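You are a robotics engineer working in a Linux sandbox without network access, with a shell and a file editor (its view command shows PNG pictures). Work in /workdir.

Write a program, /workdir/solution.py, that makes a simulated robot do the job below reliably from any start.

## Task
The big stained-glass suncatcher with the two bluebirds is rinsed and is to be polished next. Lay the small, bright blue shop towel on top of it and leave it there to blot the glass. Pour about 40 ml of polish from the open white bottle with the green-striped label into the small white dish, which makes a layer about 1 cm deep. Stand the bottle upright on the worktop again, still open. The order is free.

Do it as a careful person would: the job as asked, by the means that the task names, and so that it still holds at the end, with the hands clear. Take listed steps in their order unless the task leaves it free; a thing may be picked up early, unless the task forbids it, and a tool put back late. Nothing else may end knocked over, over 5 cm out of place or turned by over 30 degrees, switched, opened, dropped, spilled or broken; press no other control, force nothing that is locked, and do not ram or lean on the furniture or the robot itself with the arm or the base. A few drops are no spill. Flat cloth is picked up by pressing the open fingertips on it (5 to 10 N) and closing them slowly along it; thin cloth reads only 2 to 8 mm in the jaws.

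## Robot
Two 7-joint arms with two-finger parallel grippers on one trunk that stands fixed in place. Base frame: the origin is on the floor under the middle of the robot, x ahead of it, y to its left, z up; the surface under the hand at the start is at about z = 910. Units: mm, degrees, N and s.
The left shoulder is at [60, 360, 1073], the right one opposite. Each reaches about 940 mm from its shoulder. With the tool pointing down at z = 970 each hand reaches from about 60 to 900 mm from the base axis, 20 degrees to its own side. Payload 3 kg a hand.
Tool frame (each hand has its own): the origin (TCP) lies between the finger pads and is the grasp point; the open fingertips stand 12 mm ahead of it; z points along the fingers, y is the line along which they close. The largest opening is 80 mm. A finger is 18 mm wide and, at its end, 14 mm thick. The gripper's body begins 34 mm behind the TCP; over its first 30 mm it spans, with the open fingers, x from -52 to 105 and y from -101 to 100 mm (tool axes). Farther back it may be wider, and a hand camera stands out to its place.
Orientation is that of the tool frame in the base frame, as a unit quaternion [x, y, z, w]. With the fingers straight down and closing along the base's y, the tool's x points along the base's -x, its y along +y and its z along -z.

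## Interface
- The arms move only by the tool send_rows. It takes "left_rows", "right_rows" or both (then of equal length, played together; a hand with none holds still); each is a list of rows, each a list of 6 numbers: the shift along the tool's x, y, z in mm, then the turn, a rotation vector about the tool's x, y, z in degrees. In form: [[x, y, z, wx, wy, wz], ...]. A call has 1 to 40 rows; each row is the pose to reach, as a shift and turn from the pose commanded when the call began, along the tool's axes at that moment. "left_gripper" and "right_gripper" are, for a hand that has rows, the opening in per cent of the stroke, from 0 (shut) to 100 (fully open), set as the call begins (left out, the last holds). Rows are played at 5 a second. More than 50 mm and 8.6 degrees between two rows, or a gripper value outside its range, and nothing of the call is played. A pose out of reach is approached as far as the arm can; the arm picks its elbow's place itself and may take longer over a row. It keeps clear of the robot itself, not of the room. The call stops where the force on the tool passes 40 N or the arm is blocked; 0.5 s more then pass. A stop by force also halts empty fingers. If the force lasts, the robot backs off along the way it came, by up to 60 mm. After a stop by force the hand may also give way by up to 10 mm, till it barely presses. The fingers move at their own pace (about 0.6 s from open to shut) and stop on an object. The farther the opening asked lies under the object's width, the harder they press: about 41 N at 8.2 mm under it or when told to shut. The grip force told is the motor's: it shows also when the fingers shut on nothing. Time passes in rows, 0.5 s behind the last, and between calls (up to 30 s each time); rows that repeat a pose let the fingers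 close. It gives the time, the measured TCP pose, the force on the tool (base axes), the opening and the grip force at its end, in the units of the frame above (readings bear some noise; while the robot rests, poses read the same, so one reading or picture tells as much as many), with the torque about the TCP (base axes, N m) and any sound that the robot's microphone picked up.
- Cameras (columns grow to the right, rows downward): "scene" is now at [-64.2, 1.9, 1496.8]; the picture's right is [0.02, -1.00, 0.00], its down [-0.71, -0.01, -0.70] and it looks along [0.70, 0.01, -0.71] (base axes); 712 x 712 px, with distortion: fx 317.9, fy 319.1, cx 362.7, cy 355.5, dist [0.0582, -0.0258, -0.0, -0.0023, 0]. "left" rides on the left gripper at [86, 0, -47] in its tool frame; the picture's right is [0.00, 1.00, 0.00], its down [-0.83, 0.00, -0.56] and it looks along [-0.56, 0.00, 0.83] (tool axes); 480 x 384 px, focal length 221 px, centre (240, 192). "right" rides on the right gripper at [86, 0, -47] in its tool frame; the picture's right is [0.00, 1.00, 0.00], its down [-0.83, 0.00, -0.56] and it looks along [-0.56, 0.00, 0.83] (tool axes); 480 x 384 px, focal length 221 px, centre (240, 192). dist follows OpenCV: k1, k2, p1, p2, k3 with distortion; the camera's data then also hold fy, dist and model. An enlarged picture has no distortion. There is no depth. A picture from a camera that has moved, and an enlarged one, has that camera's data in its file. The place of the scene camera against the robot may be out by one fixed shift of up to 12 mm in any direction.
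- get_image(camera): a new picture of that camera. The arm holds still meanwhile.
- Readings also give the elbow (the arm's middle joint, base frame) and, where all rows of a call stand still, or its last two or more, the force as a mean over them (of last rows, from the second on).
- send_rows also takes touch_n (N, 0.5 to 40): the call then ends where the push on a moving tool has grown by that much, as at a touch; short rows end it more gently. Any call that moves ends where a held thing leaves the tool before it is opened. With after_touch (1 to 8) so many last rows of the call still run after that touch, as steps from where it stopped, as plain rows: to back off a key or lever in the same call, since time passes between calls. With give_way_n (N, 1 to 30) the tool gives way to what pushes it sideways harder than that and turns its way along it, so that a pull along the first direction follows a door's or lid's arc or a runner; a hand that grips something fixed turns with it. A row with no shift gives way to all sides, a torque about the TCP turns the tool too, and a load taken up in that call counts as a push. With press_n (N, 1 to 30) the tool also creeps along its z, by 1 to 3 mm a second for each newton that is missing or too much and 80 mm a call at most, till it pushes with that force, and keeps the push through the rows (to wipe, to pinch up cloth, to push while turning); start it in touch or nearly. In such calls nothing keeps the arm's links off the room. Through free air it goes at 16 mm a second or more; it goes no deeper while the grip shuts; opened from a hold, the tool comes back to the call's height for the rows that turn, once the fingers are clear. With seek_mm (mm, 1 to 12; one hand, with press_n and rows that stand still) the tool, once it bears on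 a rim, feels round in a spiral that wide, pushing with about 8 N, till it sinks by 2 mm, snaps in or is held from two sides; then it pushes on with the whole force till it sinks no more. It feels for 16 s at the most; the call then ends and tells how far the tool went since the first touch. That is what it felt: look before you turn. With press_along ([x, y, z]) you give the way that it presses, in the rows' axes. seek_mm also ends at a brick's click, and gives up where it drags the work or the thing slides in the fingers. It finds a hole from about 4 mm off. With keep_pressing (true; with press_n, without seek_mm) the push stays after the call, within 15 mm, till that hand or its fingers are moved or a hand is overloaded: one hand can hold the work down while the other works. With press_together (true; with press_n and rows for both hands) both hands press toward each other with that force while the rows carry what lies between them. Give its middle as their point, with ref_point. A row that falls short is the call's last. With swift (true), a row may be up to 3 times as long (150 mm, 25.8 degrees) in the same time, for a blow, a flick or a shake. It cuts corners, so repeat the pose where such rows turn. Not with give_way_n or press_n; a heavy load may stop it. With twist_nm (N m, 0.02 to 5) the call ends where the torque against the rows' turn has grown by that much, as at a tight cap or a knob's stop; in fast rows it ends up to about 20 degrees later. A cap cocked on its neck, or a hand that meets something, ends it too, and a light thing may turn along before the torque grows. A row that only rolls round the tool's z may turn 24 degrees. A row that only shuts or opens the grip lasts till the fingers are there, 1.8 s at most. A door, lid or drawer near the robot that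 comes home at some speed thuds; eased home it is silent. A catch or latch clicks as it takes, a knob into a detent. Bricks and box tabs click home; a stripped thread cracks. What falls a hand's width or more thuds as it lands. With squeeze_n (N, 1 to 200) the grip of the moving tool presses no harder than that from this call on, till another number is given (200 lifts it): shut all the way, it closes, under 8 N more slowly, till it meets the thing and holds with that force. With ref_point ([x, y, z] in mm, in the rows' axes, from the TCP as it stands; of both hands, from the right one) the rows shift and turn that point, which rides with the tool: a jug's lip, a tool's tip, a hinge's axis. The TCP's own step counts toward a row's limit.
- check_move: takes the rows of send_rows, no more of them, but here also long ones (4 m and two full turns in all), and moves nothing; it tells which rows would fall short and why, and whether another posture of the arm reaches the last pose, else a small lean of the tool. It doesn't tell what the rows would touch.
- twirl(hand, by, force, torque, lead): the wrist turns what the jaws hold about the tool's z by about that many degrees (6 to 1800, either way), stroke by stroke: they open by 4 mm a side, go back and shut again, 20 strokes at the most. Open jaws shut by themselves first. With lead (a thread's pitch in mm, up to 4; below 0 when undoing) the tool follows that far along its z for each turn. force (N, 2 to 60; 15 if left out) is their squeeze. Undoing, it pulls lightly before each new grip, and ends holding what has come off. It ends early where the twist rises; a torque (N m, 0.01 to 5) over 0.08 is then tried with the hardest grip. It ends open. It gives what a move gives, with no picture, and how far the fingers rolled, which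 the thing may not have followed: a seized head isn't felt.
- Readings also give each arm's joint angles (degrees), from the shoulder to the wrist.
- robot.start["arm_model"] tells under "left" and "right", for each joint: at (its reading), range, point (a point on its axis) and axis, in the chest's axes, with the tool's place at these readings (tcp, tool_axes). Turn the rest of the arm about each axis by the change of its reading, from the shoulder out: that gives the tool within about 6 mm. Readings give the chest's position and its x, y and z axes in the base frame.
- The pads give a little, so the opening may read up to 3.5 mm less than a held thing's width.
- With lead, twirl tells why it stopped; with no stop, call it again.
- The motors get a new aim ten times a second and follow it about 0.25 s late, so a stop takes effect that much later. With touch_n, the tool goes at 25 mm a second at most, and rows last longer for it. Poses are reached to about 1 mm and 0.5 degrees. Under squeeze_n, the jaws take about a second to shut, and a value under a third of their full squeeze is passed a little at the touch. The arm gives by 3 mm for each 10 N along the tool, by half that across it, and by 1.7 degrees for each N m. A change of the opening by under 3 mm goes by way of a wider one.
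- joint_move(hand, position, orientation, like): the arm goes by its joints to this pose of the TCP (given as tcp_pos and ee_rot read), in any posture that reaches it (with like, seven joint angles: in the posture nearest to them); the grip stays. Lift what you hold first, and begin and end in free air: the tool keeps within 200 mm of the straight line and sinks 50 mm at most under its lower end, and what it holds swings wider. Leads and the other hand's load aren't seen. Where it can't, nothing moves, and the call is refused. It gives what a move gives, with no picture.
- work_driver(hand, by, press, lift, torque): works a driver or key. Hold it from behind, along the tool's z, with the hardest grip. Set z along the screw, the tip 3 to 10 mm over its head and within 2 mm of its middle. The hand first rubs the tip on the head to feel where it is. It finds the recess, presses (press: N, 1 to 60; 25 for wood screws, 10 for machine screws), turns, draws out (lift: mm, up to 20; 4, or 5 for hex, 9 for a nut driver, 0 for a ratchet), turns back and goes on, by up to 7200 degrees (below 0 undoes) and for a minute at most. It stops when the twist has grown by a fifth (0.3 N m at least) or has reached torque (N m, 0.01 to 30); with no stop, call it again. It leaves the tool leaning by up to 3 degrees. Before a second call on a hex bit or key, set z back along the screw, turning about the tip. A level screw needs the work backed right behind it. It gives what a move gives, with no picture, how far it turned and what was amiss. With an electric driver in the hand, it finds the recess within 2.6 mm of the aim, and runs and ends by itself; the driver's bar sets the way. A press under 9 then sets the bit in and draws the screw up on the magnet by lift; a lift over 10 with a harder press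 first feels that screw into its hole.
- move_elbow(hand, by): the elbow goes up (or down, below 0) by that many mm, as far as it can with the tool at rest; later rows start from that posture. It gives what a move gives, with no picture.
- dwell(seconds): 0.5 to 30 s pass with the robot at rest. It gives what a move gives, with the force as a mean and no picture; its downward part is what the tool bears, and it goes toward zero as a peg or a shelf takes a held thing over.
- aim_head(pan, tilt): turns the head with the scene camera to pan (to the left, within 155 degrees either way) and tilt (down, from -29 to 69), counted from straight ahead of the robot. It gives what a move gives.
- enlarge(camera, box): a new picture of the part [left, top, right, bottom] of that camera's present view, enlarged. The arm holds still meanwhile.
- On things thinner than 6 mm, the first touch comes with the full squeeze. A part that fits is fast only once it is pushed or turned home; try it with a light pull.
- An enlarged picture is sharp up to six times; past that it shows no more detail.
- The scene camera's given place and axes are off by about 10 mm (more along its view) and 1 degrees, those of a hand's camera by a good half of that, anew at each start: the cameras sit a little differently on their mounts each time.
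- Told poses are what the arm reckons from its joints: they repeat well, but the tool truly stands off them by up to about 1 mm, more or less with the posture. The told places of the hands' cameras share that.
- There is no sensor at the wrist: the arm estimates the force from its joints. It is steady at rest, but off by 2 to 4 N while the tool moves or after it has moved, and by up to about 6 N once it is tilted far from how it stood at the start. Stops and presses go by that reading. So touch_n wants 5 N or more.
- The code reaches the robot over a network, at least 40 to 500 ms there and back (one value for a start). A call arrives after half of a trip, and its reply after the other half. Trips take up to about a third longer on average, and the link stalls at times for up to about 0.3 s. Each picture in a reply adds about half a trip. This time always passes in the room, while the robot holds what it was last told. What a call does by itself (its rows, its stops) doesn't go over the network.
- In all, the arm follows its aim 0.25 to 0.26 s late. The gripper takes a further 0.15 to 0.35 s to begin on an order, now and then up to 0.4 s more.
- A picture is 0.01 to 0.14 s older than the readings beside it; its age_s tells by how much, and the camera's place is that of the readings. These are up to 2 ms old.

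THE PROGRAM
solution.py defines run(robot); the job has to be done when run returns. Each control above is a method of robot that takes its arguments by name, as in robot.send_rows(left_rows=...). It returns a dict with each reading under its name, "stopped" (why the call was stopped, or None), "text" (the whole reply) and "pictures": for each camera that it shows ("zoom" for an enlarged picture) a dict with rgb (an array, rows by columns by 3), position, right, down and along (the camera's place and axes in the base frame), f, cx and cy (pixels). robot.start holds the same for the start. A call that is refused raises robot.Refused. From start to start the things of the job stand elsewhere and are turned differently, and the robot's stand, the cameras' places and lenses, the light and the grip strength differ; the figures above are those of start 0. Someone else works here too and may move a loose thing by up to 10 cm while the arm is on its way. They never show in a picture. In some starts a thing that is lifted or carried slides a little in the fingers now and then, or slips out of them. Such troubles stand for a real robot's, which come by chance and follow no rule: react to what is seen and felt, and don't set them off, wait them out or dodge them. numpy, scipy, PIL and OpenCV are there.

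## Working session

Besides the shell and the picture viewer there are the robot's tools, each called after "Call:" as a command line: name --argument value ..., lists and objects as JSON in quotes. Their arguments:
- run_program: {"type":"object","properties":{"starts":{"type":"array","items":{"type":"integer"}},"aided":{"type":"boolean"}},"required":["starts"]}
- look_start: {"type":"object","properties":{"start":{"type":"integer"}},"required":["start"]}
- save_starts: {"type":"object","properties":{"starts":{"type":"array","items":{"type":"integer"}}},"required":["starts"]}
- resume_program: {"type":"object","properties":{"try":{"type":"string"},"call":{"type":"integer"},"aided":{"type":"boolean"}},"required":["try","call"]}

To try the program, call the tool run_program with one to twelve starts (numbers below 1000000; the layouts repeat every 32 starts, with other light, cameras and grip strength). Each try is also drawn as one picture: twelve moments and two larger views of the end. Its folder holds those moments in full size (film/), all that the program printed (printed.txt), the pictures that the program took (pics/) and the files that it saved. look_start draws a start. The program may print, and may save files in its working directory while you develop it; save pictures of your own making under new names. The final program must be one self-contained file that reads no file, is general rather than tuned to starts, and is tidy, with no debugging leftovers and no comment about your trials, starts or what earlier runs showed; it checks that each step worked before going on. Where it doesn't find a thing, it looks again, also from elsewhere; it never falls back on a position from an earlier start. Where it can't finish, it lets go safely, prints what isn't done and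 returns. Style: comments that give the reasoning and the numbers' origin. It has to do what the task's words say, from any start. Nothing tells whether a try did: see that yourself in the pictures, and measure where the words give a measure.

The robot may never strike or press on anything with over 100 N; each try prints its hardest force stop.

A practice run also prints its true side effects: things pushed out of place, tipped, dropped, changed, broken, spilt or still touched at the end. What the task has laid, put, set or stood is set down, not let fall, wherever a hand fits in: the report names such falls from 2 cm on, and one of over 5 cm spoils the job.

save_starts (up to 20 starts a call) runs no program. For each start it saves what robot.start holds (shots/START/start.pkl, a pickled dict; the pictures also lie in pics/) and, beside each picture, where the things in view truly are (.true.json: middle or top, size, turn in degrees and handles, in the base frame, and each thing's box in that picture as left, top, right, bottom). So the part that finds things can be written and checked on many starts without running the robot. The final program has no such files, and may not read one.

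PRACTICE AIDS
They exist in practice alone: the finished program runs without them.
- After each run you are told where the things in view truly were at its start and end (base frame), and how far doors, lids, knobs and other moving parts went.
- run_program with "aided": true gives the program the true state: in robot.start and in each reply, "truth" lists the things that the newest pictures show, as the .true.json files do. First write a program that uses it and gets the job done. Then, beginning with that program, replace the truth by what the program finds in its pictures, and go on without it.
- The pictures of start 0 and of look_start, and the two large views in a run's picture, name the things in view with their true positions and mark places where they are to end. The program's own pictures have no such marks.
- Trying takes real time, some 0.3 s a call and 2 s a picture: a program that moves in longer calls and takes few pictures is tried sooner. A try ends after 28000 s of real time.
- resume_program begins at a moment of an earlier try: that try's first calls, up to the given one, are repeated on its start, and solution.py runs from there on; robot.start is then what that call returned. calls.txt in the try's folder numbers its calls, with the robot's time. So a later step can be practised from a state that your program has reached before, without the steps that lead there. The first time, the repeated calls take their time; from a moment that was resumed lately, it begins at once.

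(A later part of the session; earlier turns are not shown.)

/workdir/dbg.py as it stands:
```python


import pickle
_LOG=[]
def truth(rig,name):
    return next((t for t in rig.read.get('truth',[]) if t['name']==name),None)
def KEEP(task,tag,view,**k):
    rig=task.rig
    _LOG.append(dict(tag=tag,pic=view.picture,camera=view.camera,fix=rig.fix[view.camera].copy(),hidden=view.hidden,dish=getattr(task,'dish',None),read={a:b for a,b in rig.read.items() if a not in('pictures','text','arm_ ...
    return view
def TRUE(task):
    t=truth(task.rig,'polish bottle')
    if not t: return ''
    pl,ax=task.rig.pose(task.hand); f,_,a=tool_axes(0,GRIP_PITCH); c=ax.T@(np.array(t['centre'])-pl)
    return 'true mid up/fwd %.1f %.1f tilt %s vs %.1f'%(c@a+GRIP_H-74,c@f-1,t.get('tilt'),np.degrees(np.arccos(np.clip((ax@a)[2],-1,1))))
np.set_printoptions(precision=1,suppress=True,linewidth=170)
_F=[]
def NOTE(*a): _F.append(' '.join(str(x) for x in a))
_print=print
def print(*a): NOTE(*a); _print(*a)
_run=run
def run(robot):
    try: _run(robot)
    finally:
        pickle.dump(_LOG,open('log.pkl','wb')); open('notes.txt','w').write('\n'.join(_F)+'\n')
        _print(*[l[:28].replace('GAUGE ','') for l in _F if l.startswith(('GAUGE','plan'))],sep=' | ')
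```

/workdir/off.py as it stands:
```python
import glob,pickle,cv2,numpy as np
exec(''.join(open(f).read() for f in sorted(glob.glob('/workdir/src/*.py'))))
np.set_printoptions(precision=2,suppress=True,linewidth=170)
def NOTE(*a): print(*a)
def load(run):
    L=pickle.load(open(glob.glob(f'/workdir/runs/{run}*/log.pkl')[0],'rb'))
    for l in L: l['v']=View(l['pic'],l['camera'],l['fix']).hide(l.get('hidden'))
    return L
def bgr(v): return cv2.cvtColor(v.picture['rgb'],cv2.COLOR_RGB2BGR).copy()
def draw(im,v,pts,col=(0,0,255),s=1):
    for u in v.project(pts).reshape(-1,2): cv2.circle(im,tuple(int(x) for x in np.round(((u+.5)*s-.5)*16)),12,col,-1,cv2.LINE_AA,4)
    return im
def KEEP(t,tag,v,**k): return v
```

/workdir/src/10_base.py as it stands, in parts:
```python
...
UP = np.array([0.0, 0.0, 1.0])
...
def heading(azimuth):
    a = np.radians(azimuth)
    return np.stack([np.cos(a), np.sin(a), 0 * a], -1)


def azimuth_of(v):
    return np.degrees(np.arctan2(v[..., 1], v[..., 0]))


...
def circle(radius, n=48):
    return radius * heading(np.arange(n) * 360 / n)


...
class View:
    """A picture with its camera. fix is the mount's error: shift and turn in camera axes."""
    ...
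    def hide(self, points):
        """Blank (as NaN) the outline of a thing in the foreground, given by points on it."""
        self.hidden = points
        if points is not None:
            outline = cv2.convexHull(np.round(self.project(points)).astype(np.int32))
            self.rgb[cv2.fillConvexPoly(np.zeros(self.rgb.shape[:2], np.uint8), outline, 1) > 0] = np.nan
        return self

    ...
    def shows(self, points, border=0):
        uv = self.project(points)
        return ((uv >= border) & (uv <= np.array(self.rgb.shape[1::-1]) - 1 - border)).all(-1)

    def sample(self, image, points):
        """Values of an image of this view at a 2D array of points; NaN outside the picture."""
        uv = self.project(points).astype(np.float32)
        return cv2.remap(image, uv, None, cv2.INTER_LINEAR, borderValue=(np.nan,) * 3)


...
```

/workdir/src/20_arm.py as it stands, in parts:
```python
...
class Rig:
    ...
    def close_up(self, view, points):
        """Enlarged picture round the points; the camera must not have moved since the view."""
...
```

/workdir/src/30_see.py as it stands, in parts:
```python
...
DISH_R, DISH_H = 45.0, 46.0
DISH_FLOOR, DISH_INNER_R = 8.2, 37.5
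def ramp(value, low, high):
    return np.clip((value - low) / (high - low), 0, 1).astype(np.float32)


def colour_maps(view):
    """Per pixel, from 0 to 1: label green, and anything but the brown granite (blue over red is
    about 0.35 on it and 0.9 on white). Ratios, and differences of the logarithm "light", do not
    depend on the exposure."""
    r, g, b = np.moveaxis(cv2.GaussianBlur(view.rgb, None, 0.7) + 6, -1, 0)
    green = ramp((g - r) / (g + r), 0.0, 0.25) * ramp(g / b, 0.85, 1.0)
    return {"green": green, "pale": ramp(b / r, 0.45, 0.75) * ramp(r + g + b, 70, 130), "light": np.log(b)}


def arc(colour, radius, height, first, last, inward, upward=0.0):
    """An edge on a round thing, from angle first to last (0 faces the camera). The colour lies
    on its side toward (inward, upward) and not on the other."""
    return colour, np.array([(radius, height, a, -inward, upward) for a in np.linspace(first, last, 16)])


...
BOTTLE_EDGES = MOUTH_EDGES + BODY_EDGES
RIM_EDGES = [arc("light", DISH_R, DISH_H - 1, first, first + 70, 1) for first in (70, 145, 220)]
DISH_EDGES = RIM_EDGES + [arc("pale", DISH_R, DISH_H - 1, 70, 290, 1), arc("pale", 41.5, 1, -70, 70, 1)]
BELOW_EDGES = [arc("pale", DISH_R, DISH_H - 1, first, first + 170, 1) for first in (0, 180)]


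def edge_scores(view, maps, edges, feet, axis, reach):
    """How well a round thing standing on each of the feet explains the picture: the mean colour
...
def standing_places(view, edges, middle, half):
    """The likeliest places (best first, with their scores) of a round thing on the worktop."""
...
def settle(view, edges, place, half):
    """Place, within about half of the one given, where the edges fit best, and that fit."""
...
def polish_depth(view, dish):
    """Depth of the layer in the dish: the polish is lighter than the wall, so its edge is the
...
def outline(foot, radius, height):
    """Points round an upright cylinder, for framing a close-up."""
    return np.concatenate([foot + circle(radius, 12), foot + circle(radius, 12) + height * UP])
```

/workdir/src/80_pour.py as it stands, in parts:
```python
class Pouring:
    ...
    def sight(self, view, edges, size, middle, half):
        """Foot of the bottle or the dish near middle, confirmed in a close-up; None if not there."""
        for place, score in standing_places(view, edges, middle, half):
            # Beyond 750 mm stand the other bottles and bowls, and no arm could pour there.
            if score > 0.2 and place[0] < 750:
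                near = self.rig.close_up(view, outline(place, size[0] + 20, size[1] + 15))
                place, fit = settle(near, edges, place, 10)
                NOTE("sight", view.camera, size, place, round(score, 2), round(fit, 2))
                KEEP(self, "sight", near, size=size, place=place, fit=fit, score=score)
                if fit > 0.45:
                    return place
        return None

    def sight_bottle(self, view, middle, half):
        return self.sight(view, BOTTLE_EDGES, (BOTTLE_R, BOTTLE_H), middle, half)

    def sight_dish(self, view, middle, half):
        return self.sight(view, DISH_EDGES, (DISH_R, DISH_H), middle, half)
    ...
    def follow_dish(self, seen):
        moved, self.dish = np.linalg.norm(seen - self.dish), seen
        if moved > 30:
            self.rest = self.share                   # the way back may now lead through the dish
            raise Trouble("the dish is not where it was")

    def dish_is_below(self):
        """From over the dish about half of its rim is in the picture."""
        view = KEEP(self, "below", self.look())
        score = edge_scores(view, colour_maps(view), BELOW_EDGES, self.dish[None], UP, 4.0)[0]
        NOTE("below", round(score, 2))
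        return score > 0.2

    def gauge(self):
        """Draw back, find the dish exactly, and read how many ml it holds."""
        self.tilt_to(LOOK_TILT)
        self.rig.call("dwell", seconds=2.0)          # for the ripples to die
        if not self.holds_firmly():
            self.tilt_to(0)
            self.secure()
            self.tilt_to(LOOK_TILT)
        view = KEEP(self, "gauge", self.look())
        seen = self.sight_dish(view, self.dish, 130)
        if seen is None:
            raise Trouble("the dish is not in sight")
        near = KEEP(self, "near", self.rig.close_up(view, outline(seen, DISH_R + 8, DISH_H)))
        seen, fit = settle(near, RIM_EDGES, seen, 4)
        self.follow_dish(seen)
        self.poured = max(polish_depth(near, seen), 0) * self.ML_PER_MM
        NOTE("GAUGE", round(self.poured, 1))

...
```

View /workdir/v/holds.png

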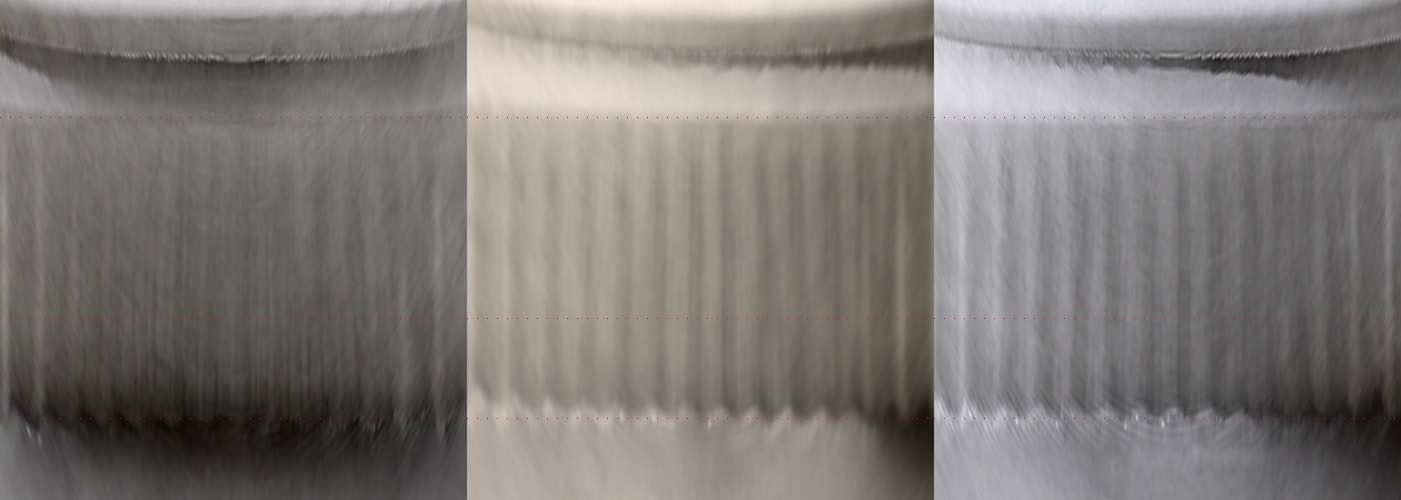

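```bash
cd /workdir && python - <<'E'
def sub(p,a,b):
    s=open(p).read(); assert s.count(a)==1,(p,a,s.count(a)); open(p,'w').write(s.replace(a,b))
p='src/30_see.py'
sub(p,'''    depend on the exposure."""
''','''    depend on the exposure. "shade" is the light on pale things only, and so free of speckles."""
''')
sub(p,'''    return {"green": green, "pale": ramp(b / r, 0.45, 0.75) * ramp(r + g + b, 70, 130), "light": np.log(b)}
''','''    pale, light = ramp(b / r, 0.45, 0.75) * ramp(r + g + b, 70, 130), np.log(b)
    return {"green": green, "pale": pale, "light": light, "shade": np.where(pale > 0.5, light, np.float32("nan"))}
''')
sub(p,'''RIM_EDGES = [arc("light", DISH_R, DISH_H - 1, first, first + 70, 1) for first in (70, 145, 220)]
DISH_EDGES = RIM_EDGES + [arc("pale", DISH_R, DISH_H - 1, 70, 290, 1), arc("pale", 41.5, 1, -70, 70, 1)]
''','''DISH_EDGES = [arc("light", DISH_R, DISH_H - 1, first, first + 70, 1) for first in (70, 145, 220)]
DISH_EDGES += [arc("pale", DISH_R, DISH_H - 1, 70, 290, 1), arc("pale", 41.5, 1, -70, 70, 1)]
# Glare can make the granite as white as the dish; the inner edge of its rim shows regardless.
RIM_EDGES = [arc("shade", 41.0, 44.5, first, first + 70, -1) for first in (50, 145, 240)]
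''')
E
cat > t27.py <<'E'
from off import *
import off,sys
off.NOTE=lambda *a:None
def strip(v,d):
    h=np.arange(30,0,-0.1); wall=DISH_INNER_R*heading(azimuth_of(d-v.place)+np.arange(-100,100.1,0.45))
    im=cv2.cvtColor(np.nan_to_num(v.sample(v.rgb,d+wall+h[:,None,None]*UP)).astype(np.uint8),cv2.COLOR_RGB2BGR)
    for z in (8.2,8.2+polish_depth(v,d)): im[int((30-z)*10),::10]=(0,0,255)
    return im
ims=[]
for run in sys.argv[1:]:
    run,_,k=run.partition(':')
    e=[e for e in load(run) if e['tag']=='near'][int(k or -1)]; ims.append(strip(e['v'],settle(e['v'],RIM_EDGES,e['dish'],6)[0]))
while len(ims)%3: ims.append(ims[0]*0)
cv2.imwrite('v/holds.png',np.vstack([np.hstack(ims[k:k+3]) for k in range(0,len(ims),3)]))
E
python t27.py 021_start33 021_start35 021_start39 022_start40 022_start42 022_start44 022_start46 022_start48 018_start30
```

```text
(no output)
```

View /workdir/v/holds.png

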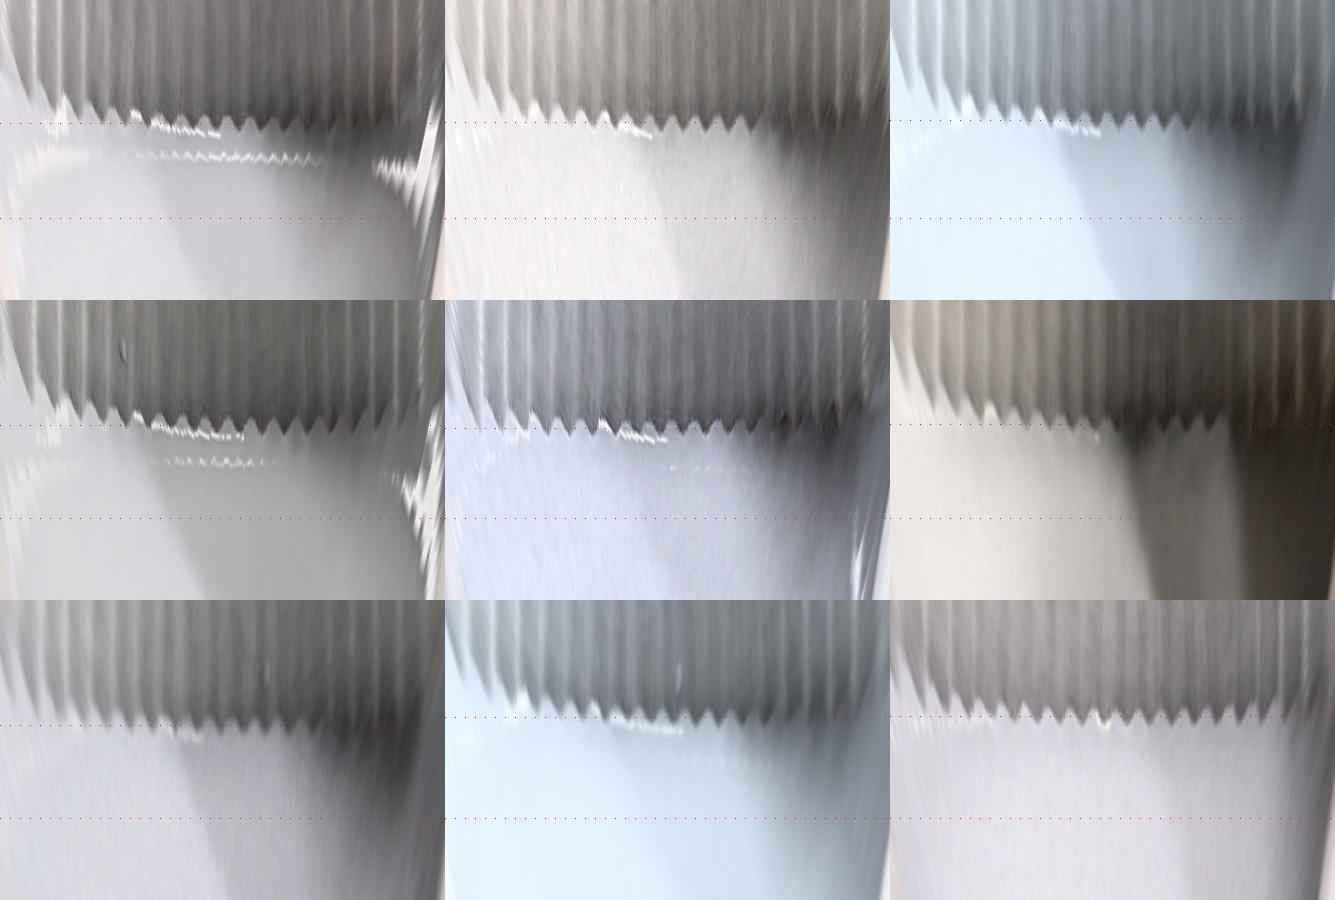

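```bash
cd /workdir && cat > t28.py <<'E'
from off import *
import collections,os
R=collections.defaultdict(list)
for d in sorted(glob.glob('runs/02[12]_*'))+sorted(glob.glob('runs/018_*')):
    L=load(os.path.basename(d)); S=[e for e in L if e['tag']=='sight' and e['size'][0]==45]
    if not S: continue
    true=[e for e in S if e['camera']=='scene' and e['fit']>.8][0]['place']; n=collections.Counter()
    for e in S:
        ok=np.linalg.norm(e['place']-true)<6; key=('scene' if e['camera']=='scene' else 'hand',bool(ok)); n[key]+=1
        if n[key]>(2 if ok else 6): continue
        R[key].append([settle(e['v'],E,e['place'],10)[1] for E in (DISH_EDGES,RIM_EDGES,DISH_EDGES+RIM_EDGES)])
    if '45' in d:
        e=[e for e in S if e['camera']=='left'][0]; print('glare',[(settle(e['v'],E,true,10)) for E in (DISH_EDGES,RIM_EDGES,DISH_EDGES+RIM_EDGES)])
for k,v in R.items(): v=np.array(v); print(k,len(v),'min',v.min(0),'max',v.max(0))
E
python t28.py
```

```text
glare [(array([406.1, 424. , 910. ]), np.float32(0.34540105)), (array([406.3, 423.7, 910. ]), np.float32(0.7522457)), (array([406.3, 423.8, 910. ]), np.float32(0.49561977))]
('scene', True) 26 min [0.34 0.22 0.26] max [0.97 0.52 0.8 ]
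('hand', True) 22 min [0.57 0.44 0.59] max [0.84 0.66 0.74]
('scene', False) 12 min [ 0.14 -0.01  0.08] max [0.31 0.2  0.18]
('hand', False) 10 min [0.16 0.   0.09] max [0.27 0.12 0.17]
```

```bash
cd /workdir && python - <<'E'
def sub(p,a,b):
    s=open(p).read(); assert s.count(a)==1,(p,a,s.count(a)); open(p,'w').write(s.replace(a,b))
p='src/30_see.py'
sub(p,'''DISH_EDGES = [arc("light", DISH_R, DISH_H - 1, first, first + 70, 1) for first in (70, 145, 220)]
DISH_EDGES += [arc("pale", DISH_R, DISH_H - 1, 70, 290, 1), arc("pale", 41.5, 1, -70, 70, 1)]
# Glare can make the granite as white as the dish; the inner edge of its rim shows regardless.
RIM_EDGES = [arc("shade", 41.0, 44.5, first, first + 70, -1) for first in (50, 145, 240)]
''','''# Glare can make the granite as white as the dish; the inner edge of its rim shows regardless.
RIM_EDGES = [arc("shade", 41.0, 44.5, first, first + 70, -1) for first in (50, 145, 240)]
DISH_EDGES = (RIM_EDGES + [arc("light", DISH_R, DISH_H - 1, first, first + 70, 1) for first in (70, 145, 220)]
              + [arc("pale", DISH_R, DISH_H - 1, 70, 290, 1), arc("pale", 41.5, 1, -70, 70, 1)])
''')
p='src/80_pour.py'
s=open(p).read()
a=s.index('        """Foot of the bottle or the dish near middle'); b=s.index('    def sight_bottle')
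s=s[:a]+'''        """Foot of the bottle or the dish near middle, confirmed in a close-up; None if not there.
        Chance edges fit by up to 0.2, a thing in shadow or glare by 0.45 and a plain one by 0.6."""
        # Beyond 750 mm stand the other bottles and bowls, and no arm could pour there.
        places = [place for place, score in standing_places(view, edges, middle, half) if score > 0.15 and place[0] < 750]
        best, best_fit = None, 0.33
        for place in places[:1] + [middle] + places[1:]:
            if best_fit < 0.5 and view.shows(place + size[1] / 2 * UP):
                near = self.rig.close_up(view, outline(place, size[0] + 20, size[1] + 15))
                place, fit = settle(near, edges, place, 10)
                NOTE("sight", view.camera, size, place, round(fit, 2))
                KEEP(self, "sight", near, size=size, place=place, fit=fit)
                if fit > best_fit:
                    best, best_fit = place, fit
        return best

'''+s[b:]
open(p,'w').write(s)
E
cat > t29.py <<'E'
from off import *
import os
P=[arc("pale", DISH_R, DISH_H - 1, f, f + 170, 1) for f in (0, 180)]
for r in (40.5,41,41.5):
  Sh=[arc("shade", r,44.5, f, f + 170, -1) for f in (0, 180)]
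  print(r)
  for d in sorted(glob.glob('runs/022_*')):
    for e in [e for e in load(os.path.basename(d)) if e['tag']=='below'][::3]:
        v=e['v']; m=colour_maps(v); F=e['dish']+np.concatenate([[[0,0,0]],circle(12,8),circle(25,8)])
        o=''
        for E,reach in ((P,4),(Sh,2),(P+Sh,2)):
            s=edge_scores(v,m,E,F,UP,reach); o+=' | %.2f %.2f %.2f'%(s[0],s[1:9].max(),s[9:].max())
        print(d[-7:],o)
E
python t29.py
```

```text
40.5
start40  | 0.33 0.20 0.13 | 0.27 0.09 0.06 | 0.30 0.09 0.03
start40  | 0.38 0.18 0.13 | 0.27 0.06 0.00 | 0.31 0.08 0.02
start42  | 0.19 0.15 0.09 | 0.23 0.12 0.01 | 0.22 0.09 0.02
start44  | 0.34 0.13 0.06 | 0.24 0.13 0.04 | 0.30 0.10 0.03
start46  | 0.36 0.20 0.11 | 0.30 0.12 0.02 | 0.34 0.10 0.03
start48  | 0.31 0.23 0.11 | 0.17 0.10 0.03 | 0.21 0.10 0.04
41
start40  | 0.33 0.20 0.13 | 0.30 0.11 0.05 | 0.32 0.10 0.03
start40  | 0.38 0.18 0.13 | 0.30 0.07 -0.01 | 0.33 0.06 0.02
start42  | 0.19 0.15 0.09 | 0.26 0.10 0.02 | 0.23 0.10 0.03
start44  | 0.34 0.13 0.06 | 0.28 0.12 0.04 | 0.31 0.10 0.03
start46  | 0.36 0.20 0.11 | 0.33 0.13 0.02 | 0.36 0.11 0.03
start48  | 0.31 0.23 0.11 | 0.24 0.09 0.05 | 0.24 0.08 0.05
41.5
start40  | 0.33 0.20 0.13 | 0.33 0.12 0.03 | 0.33 0.10 0.03
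start40  | 0.38 0.18 0.13 | 0.34 0.06 -0.01 | 0.35 0.09 0.02
start42  | 0.19 0.15 0.09 | 0.24 0.08 0.04 | 0.22 0.09 0.03
start44  | 0.34 0.13 0.06 | 0.30 0.10 0.05 | 0.32 0.10 0.03
start46  | 0.36 0.20 0.11 | 0.34 0.12 0.02 | 0.36 0.10 0.03
start48  | 0.31 0.23 0.11 | 0.27 0.10 0.04 | 0.26 0.09 0.04
```

```bash
cd /workdir && python - <<'E'
def sub(p,a,b):
    s=open(p).read(); assert s.count(a)==1,(p,a,s.count(a)); open(p,'w').write(s.replace(a,b))
sub('src/30_see.py','''BELOW_EDGES = [arc("pale", DISH_R, DISH_H - 1, first, first + 170, 1) for first in (0, 180)]
''','''BELOW_EDGES = [edge for first in (0, 180) for edge in (arc("pale", DISH_R, DISH_H - 1, first, first + 170, 1),
                                                       arc("shade", 41.0, 44.5, first, first + 170, -1))]
''')
p='src/80_pour.py'
sub(p,'UP, 4.0)[0]','UP, 2.0)[0]')
sub(p,'return score > 0.2','return score > 0.13')
sub(p,'''        """From over the dish about half of its rim is in the picture."""''','''        """A last look before the flow. Half of the rim is in the picture and fits by about 0.3."""''')
sub(p,'''        seen, fit = settle(near, RIM_EDGES, seen, 4)
        self.follow_dish(seen)
        self.poured = max(polish_depth(near, seen), 0) * self.ML_PER_MM
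''','''        rim, fit = settle(near, RIM_EDGES, seen, 4)
        self.follow_dish(rim if fit > 0.25 else seen)
        self.poured = max(polish_depth(near, self.dish), 0) * self.ML_PER_MM
''')
E
cat src/*.py dbg.py > solution.py && python -c "import solution"; cat exp10.py
```

```text
def run(robot):
    rig=Rig(robot); h=min(HANDS,key=rig.opening); H=Hold()
    pl,ax=rig.pose(h); az=azimuth_of(ax@H.front); lip=pl+ax@H.lip
    other=at_height(lip,TOP)-10*heading(az); side=heading(az-90)
    rig.move(h,*[(H.tilted(other,az,60)[0]*0+at_height(other,TOP+max(85,np.interp(t,[30,70],[160,85])))-H.tilted(other,az,t)[1]@H.lip,H.tilted(other,az,t)[1]) for t in range(32,112,2)]); rig.call('dwell',seconds=15.)
```

Call:
run_program --starts '[45,27,31]' --aided true

```text
start 45: the program ran to its end; ended at 293 s after 192 calls; force stops 0; side effects: none; picture: runs/023_start45/film.png
truly, at the start (base frame, mm): shop towel middle [911.0, -14.0, 919.0], its own corners [[841.0, 64.0, 916.0], [846.0, -98.0, 922.0], [984.0, -77.0, 937.0], [981.0, 60.0, 925.0]], 82% lying open; bluebird suncatcher middle [713.0, -232.0, 923.0], turned -88.0 degrees; polish bottle middle [477.0, 48.0, 984.0], turned 171.0 degrees; polish dish middle [408.0, 424.0, 933.0], turned -74.0 degrees; granite worktop top [630.0, 572.0, 910.0], turned -90.0 degrees; polish bottle cap middle [400.0, 0.0, 918.0], turned -90.0 degrees; stained paper towel middle [685.0, 95.0, 911.0], its own corners [[543.0, 205.0, 910.0], [549.0, -22.0, 911.0], [827.0, -15.0, 912.0], [821.0, 212.0, 911.0]], 100% lying open; heart suncatcher middle [593.0, 520.0, 912.0], turned -82.0 degrees; stained paper towel middle [690.0, 332.0, 911.0], its own corners [[554.0, 449.0, 910.0], [548.0, 222.0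, 910.0], [826.0, 214.0, 911.0], [832.0, 442.0, 910.0]], 100% lying open; mixer tap spout middle [752.0, -425.0, 1188.0], turned to 0.0 degrees (shut 0.0, open 60.0)
truly, at the end (base frame, mm): shop towel middle [706.0, -226.0, 934.0], its own corners [[625.0, -166.0, 943.0], [642.0, -296.0, 932.0], [782.0, -292.0, 928.0], [763.0, -147.0, 945.0]], 76% lying open; bluebird suncatcher middle [713.0, -232.0, 923.0], turned -88.0 degrees; polish bottle middle [477.0, 48.0, 984.0], turned 171.0 degrees; polish dish middle [408.0, 424.0, 933.0], turned -74.0 degrees; granite worktop top [630.0, 572.0, 910.0], turned -90.0 degrees; bottle cap middle [536.0, -758.0, 939.0], turned -152.0 degrees; mixer tap spout middle [752.0, -425.0, 1188.0], turned to 0.0 degrees (shut 0.0, open 60.0)
truly, parts that move: mixer tap spout turns from 0 (shut) to 60 (open) degrees: 0 at the start, 0 to 0 on the way, 0 at the end; towel unit drawer slides from 0 (shut) to 475 (open) mm: 0 at the start, 0 to 0 on the way, 0 at the end; tap lever turns from 0 (shut) to 40 (open) degrees: 0 at the start, 0 to 0 on the way, 0 at the end; supply unit drawer slides from 0 (shut) to 475 (open) mm: 0 at the start, 0 to 0 on the way, 0 at the end
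Done: pouring the polish and standing the bottle up again
Done: laying the towel on the suncatcher
The dish holds about 46 ml.
plan 0.71 left -120.0 -120.0 | 0.0 | at 82.0 | 0.0 | at 86.5 | 6.8 | at 91.0 | 46.0

start 27: the program ran to its end; ended at 390 s after 245 calls; force stops 0; side effects: none; picture: runs/023_start27/film.png
truly, at the start (base frame, mm): shop towel middle [861.0, -64.0, 919.0], its own corners [[791.0, 14.0, 916.0], [796.0, -148.0, 922.0], [934.0, -127.0, 937.0], [931.0, 10.0, 925.0]], 82% lying open; bluebird suncatcher middle [663.0, -282.0, 923.0], turned -88.0 degrees; polish bottle middle [321.0, 130.0, 984.0], turned -173.0 degrees; polish dish middle [324.0, 513.0, 933.0], turned 54.0 degrees; granite worktop top [580.0, 522.0, 910.0], turned -90.0 degrees; polish bottle cap middle [350.0, -50.0, 918.0], turned -90.0 degrees; heart suncatcher middle [543.0, 470.0, 912.0], turned -82.0 degrees; stained paper towel middle [635.0, 45.0, 911.0], its own corners [[493.0, 155.0, 910.0], [499.0, -72.0, 911.0], [777.0, -65.0, 912.0], [771.0, 162.0, 911.0]], 100% lying open; fresh paper towel middle [827.0, -200.0, 1393.0], its own corners [[808.0, -87.0, 1289.0], [808.0, -313.0, 1289.0], [895.0, -313.0, 1446.0], [895.0, -87.0, 1446.0]], 42% lying open; leaf suncatcher middle [569.0, 584.0, 912.0], turned -96.0 degrees; stained paper towel middle [640.0, 282.0, 911.0], its own corners [[504.0, 400.0, 910.0], [498.0, 172.0, 910.0], [776.0, 164.0, 911.0], [782.0, 392.0, 910.0]], 100% lying open; star suncatcher middle [697.0, 473.0, 912.0], turned -76.0 degrees; supply unit drawer middle [464.0, 430.0, 788.0], slid to 0.0 (shut 0.0, open 475.0); towel unit drawer middle [464.0, 30.0, 788.0], slid to 0.0 (shut 0.0, open 475.0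)
truly, at the end (base frame, mm): shop towel middle [658.0, -276.0, 933.0], its own corners [[576.0, -214.0, 941.0], [596.0, -349.0, 935.0], [735.0, -341.0, 928.0], [715.0, -196.0, 944.0]], 77% lying open; bluebird suncatcher middle [663.0, -282.0, 923.0], turned -88.0 degrees; polish bottle middle [322.0, 129.0, 984.0], turned -180.0 degrees; polish dish middle [324.0, 513.0, 933.0], turned 54.0 degrees; granite worktop top [580.0, 522.0, 910.0], turned -90.0 degrees; mixer tap spout middle [702.0, -475.0, 1188.0], turned to 0.0 degrees (shut 0.0, open 60.0); bottle cap middle [486.0, -808.0, 939.0], turned -152.0 degrees
truly, parts that move: supply unit drawer slides from 0 (shut) to 475 (open) mm: 0 at the start, 0 to 0 on the way, 0 at the end; towel unit drawer slides from 0 (shut) to 475 (open) mm: 0 at the start, 0 to 0 on the way, 0 at the end; mixer tap spout turns from 0 (shut) to 60 (open) degrees: 0 at the start, 0 to 0 on the way, 0 at the end; tap lever turns from 0 (shut) to 40 (open) degrees: 0 at the start, 0 to 0 on the way, 0 at the end; light box power button slides from 0 (shut) to 2 (open) mm: -0 at the start, -0 to -0 on the way, -0 at the end
The bottle slid in the fingers; gripping it anew.
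Done: pouring the polish and standing the bottle up again
Done: laying the towel on the suncatcher
The dish holds about 37 ml.
plan 0.42 left 165.0 165.0 [ | 0.0 | at 82.0 | 0.0 | at 86.5 | 19.2 | at 89.2 | 36.8 | at 89.2 | 36.4 | at 90.0 | 36.0 | at 90.8 | 37.2

start 31: the program ran to its end; ended at 452 s after 249 calls; force stops 0; side effects: none; picture: runs/023_start31/film.png
truly, at the start (base frame, mm): shop towel middle [861.0, -64.0, 919.0], its own corners [[791.0, 14.0, 916.0], [796.0, -148.0, 922.0], [934.0, -126.0, 937.0], [931.0, 10.0, 925.0]], 82% lying open; bluebird suncatcher middle [663.0, -282.0, 923.0], turned -88.0 degrees; polish bottle middle [437.0, 26.0, 984.0], turned -148.0 degrees; polish dish middle [351.0, 465.0, 933.0], turned -170.0 degrees; granite worktop top [580.0, 523.0, 910.0], turned -90.0 degrees; heart suncatcher middle [543.0, 470.0, 912.0], turned -82.0 degrees; polish bottle cap middle [350.0, -50.0, 918.0], turned -90.0 degrees; fresh paper towel middle [827.0, -200.0, 1393.0], its own corners [[809.0, -87.0, 1289.0], [808.0, -313.0, 1289.0], [895.0, -313.0, 1446.0], [895.0, -87.0, 1446.0]], 42% lying open; stained paper towel middle [640.0, 282.0, 911.0], its own corners [[504.0, 400.0, 910.0], [498.0, 172.0, 910.0], [776.0, 164.0, 911.0], [782.0, 392.0, 910.0]], 100% lying open; leaf suncatcher middle [569.0, 585.0, 912.0], turned -96.0 degrees; stained paper towel middle [635.0, 45.0, 911.0], its own corners [[493.0, 155.0, 910.0], [499.0, -72.0, 911.0], [777.0, -65.0, 912.0], [771.0, 162.0, 911.0]], 100% lying open; star suncatcher middle [697.0, 473.0, 912.0], turned -76.0 degrees
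truly, at the end (base frame, mm): shop towel middle [656.0, -278.0, 933.0], its own corners [[576.0, -213.0, 944.0], [592.0, -350.0, 935.0], [732.0, -348.0, 929.0], [715.0, -199.0, 945.0]], 78% lying open; bluebird suncatcher middle [663.0, -282.0, 923.0], turned -88.0 degrees; polish bottle middle [436.0, 24.0, 984.0], turned -135.0 degrees; polish dish middle [351.0, 465.0, 933.0], turned -170.0 degrees; granite worktop top [580.0, 523.0, 910.0], turned -90.0 degrees; mixer tap spout middle [702.0, -475.0, 1188.0], turned to 0.0 degrees (shut 0.0, open 60.0); bottle cap middle [486.0, -808.0, 939.0], turned -152.0 degrees
truly, parts that move: mixer tap spout turns from 0 (shut) to 60 (open) degrees: 0 at the start, 0 to 0 on the way, 0 at the end; towel unit drawer slides from 0 (shut) to 475 (open) mm: 0 at the start, 0 to 0 on the way, 0 at the end; tap lever turns from 0 (shut) to 40 (open) degrees: 0 at the start, 0 to 0 on the way, 0 at the end; supply unit drawer slides from 0 (shut) to 475 (open) mm: 0 at the start, 0 to 0 on the way, 0 at the end; top tool unit drawer slides from 0 (shut) to 475 (open) mm: 0 at the start, 0 to 0 on the way, 0 at the end
Done: pouring the polish and standing the bottle up again
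Done: laying the towel on the suncatcher
The dish holds about 44 ml.
plan 0.42 left -120.0 -120.0 | 0.0 | at 82.0 | 0.0 | at 86.5 | 0.8 | at 86.5 | 13.2 | at 86.5 | 17.6 | at 89.4 | 32.8 | at 90.2 | 36.8 | at 90.3 | 32.4 | at 91.1 | 43.6
```

```bash
cd /workdir && python t27.py 023_start45:1 023_start45:2 023_start45:3 023_start31:2 023_start31:3 023_start31:4 023_start31:5 023_start31:6 023_start31:7 023_start31:8 023_start27:3 023_start27:6; grep -v "^sight\|^towel\|^heart" runs/023_start31/notes.txt | sed -n '14,70p' | cut -c1-110
```

```text
slide [-6.6  0.3  0.2] 0.84 51.5 true mid up/fwd -4.0 0.9 tilt 1 vs 0.4
slide [-6.6  0.2 -0.1] 0.82 51.5 true mid up/fwd -4.2 0.5 tilt 1 vs 0.1
slide [-6.5  0.1  0.2] 0.82 51.5 true mid up/fwd -4.1 0.9 tilt 1 vs 0.1
slide [-6.5  0.3  0.1] 0.81 51.5 true mid up/fwd -4.4 0.1 tilt 1 vs 0.4
slide [-6.6  0.2 -0. ] 0.82 51.5 true mid up/fwd -4.1 0.0 tilt 1 vs 0.5
slide [-6.3  0.4 -0.1] 0.82 51.5 true mid up/fwd -4.3 0.7 tilt 1 vs 0.1
slide [-7.2 -2.1 -2.3] 0.86 51.1 true mid up/fwd -5.0 -0.4 tilt 27 vs 30.1
depth 221 5.3 0.18
GAUGE 0.0
below 0.41
GAUGE at 82.0
slide [-7.2 -2.1 -2.7] 0.86 51.1 true mid up/fwd -5.6 -0.3 tilt 29 vs 32.5
depth 221 5.3 0.17
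GAUGE 0.0
below 0.41
GAUGE at 86.5
slide [-7.2  3.3  2. ] 0.87 49.9 true mid up/fwd -6.3 1.1 tilt 34 vs 32.7
depth 221 8.4 0.19
GAUGE 0.8
below 0.3
GAUGE at 86.5
slide [-7.6  1.3 -0.7] 0.87 49.9 true mid up/fwd -6.7 2.8 tilt 27 vs 28.6
depth 221 11.5 0.17
GAUGE 13.2
below 0.34
GAUGE at 86.5
slide [-7.5  1.6 -0.5] 0.86 49.9 true mid up/fwd -6.9 3.0 tilt 29 vs 31.0
depth 221 12.6 0.18
GAUGE 17.6
below 0.36
GAUGE at 89.4
slide [-7.4  1.7 -0.7] 0.86 49.9 true mid up/fwd -6.6 3.3 tilt 29 vs 31.0
depth 221 16.4 0.16
GAUGE 32.8
below 0.43
GAUGE at 90.2
slide [-7.5  1.5 -0.6] 0.86 49.9 true mid up/fwd -7.0 3.0 tilt 29 vs 30.8
depth 221 17.4 0.18
GAUGE 36.8
below 0.32
GAUGE at 90.3
slide [-7.4  1.5 -0.7] 0.86 49.9 true mid up/fwd -5.7 3.2 tilt 29 vs 31.3
depth 221 16.3 0.19
GAUGE 32.4
below 0.28
GAUGE at 91.1
slide [-8.   1.7 -0.7] 0.87 49.9 true mid up/fwd -6.6 3.4 tilt 29 vs 31.0
depth 221 19.1 0.19
GAUGE 43.6
slide [-7.9  1.7 -1.1] 0.8 49.9 true mid up/fwd -6.9 3.2 tilt 1 vs 0.7
slide [-7.7  1.7 -1.5] 0.78 49.9 true mid up/fwd -6.6 3.5 tilt 1 vs 0.8
slide [-8.1  1.6 -0.7] 0.81 49.9 true mid up/fwd -7.0 2.8 tilt 1 vs 1.1
slide [-7.8  1.3 -0.4] 0.81 49.9 true mid up/fwd -6.6 2.7 tilt 1 vs 1.1
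slide [-7.9  1.6 -0.8] 0.83 49.9 true mid up/fwd -6.5 3.2 tilt 1 vs 0.8
slide [-7.7  1.1 -0.4] 0.83 49.9 true mid up/fwd -6.7 3.4 tilt 1 vs 0.8
slide [-7.9  2.  -0.5] 0.83 49.9 true mid up/fwd -6.6 3.3 tilt 1 vs 1.1
slide [-8.1  1.3 -0.5] 0.84 49.9 true mid up/fwd -6.3 3.3 tilt 1 vs 0.7
```

View /workdir/v/holds.png

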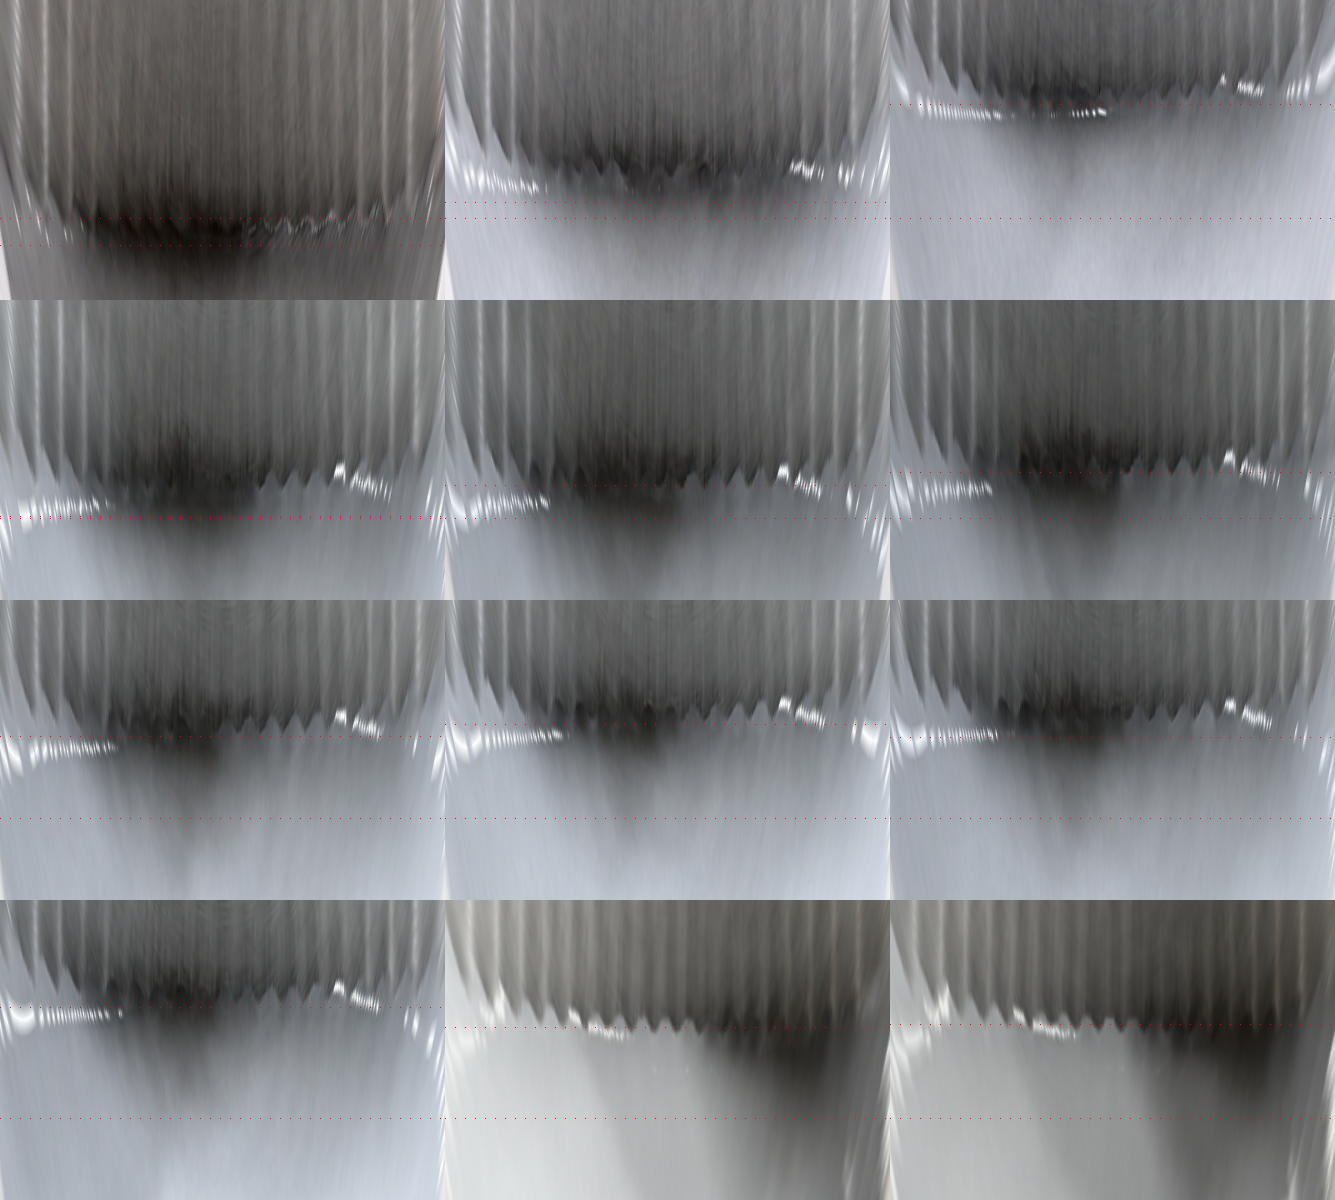

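```bash
cd /workdir && cat > t30.py <<'E'
from off import *
import off,os
off.NOTE=lambda *a:None
D=[]
for d in sorted(glob.glob('runs/02[123]_*'))+['runs/018_start30','runs/018_start4']:
    run=os.path.basename(d)
    for k,e in enumerate([e for e in load(run) if e['tag']=='near']):
        v=e['v']; p=settle(v,RIM_EDGES,e['dish'],6)[0]
        D.append(dict(run=run,k=k,pic=e['pic'],camera=e['camera'],fix=e['fix'],hidden=e['hidden'],dish=p,old=polish_depth(v,p)))
pickle.dump(D,open('v/near.pkl','wb')); print(len(D))
E
python t30.py; cat > t31.py <<'E'
from off import *
D=pickle.load(open('v/near.pkl','rb'))
for e in D: e['v']=View(e['pic'],e['camera'],e['fix']).hide(e['hidden'])
def strip(e,R,h,ang):
    v,d=e['v'],e['dish']; wall=R*heading(azimuth_of(d-v.place)+ang)
    return v.sample(colour_maps(v)['light'],d+wall+h[:,None,None]*UP)
if __name__=='__main__':
  h=np.arange(4,32,.1); ang=np.arange(-60,60.1,.5); w=np.hanning(len(ang))
  for e in D[3::7]:
    S=strip(e,37.5,h,ang); S=S-gaussian_filter1d(S,10,axis=1)
    Ns=np.arange(30,60,.5); A=np.abs((S*w)@np.exp(1j*np.radians(ang)[:,None]*Ns))/w.sum()*2
    i,j=np.unravel_index(np.nanargmax(A),A.shape); print(e['run'],e['k'],'old %.1f'%e['old'],'N',Ns[j],'depth %.1f'%(h[i]-8.2),'amp %.2f'%A[i,j],'wall %.2f'%A[min(i+40,len(h)-1),j], e['v'].place-e['dish'])
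E
python t31.py
```

```text
70
021_start33 3 old 9.5 N 34.5 depth 9.7 amp 0.27 wall 0.04 [115.19 -31.18 195.55]
021_start39 1 old -0.0 N 34.5 depth 0.5 amp 0.12 wall 0.06 [ 97.16 -52.39 202.7 ]
022_start40 0 old -0.0 N 35.0 depth 0.3 amp 0.15 wall 0.05 [118.68 -33.11 213.48]
022_start42 2 old -0.3 N 36.0 depth 0.2 amp 0.14 wall 0.07 [104.61 -62.52 200.13]
022_start44 3 old 9.4 N 34.5 depth 9.6 amp 0.19 wall 0.04 [  54.1  -100.28  199.03]
022_start48 2 old 5.2 N 35.0 depth 5.4 amp 0.23 wall 0.05 [102.37 -56.37 202.2 ]
023_start27 5 old 9.1 N 33.5 depth 9.5 amp 0.20 wall 0.05 [109.65 -29.44 214.31]
023_start31 5 old 8.2 N 37.5 depth 9.7 amp 0.10 wall 0.03 [ 59.17  95.88 212.32]
023_start45 3 old 11.4 N 30.0 depth 10.7 amp 0.08 wall 0.01 [ 65.59 108.59 217.25]
018_start4 1 old 0.5 N 35.5 depth 0.5 amp 0.09 wall 0.05 [  30.87 -116.34  207.2 ]
```

```bash
cd /workdir && cat > t32.py <<'E'
from t31 import *
h=np.arange(4,32,.1); ang=np.arange(-90,90.1,.5)
lit=[e for e in D if e['old']>4 and e['run'] in('021_start33','021_start35','021_start39','022_start40','022_start48','018_start30','018_start4','022_start46')]
for R in (37.5,38,38.5,39,39.5):
    out=[];Nn=[]
    for e in lit:
        S=strip(e,R,h,ang); S=S-gaussian_filter1d(S,10,axis=1)
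        C=S*np.exp(1j*np.radians(ang)*36); A=np.abs(gaussian_filter1d(C.real,16,axis=1)+1j*gaussian_filter1d(C.imag,16,axis=1))
        A=gaussian_filter1d(np.nan_to_num(A),4,axis=0)
        hh=h[A.argmax(0)]; out.append(hh[[50,90,135,180,225,270,310]]-8.2-e['old'])
        w=np.hanning(len(ang)); Ns=np.arange(30,42,.25); B=np.abs(np.nan_to_num(S*w)@np.exp(1j*np.radians(ang)[:,None]*Ns)); Nn.append(Ns[B[int((hh[180]-4)*10)+30:][:40].mean(0).argmax()])
    print(R,np.median(out,0),np.median(Nn))
E
python t32.py
```

```text
37.5 [1.75 0.8  0.4  0.1  0.   0.4  1.7 ] 34.625
38 [ 0.7   0.05 -0.3  -0.5  -0.6  -0.35  0.65] 34.625
38.5 [-0.4  -0.75 -0.9  -1.1  -1.3  -1.05 -0.5 ] 35.0
39 [-1.55 -1.55 -1.6  -1.75 -1.9  -1.85 -1.6 ] 35.5
39.5 [-2.55 -2.35 -2.3  -2.4  -2.6  -2.6  -2.7 ] 35.875
```

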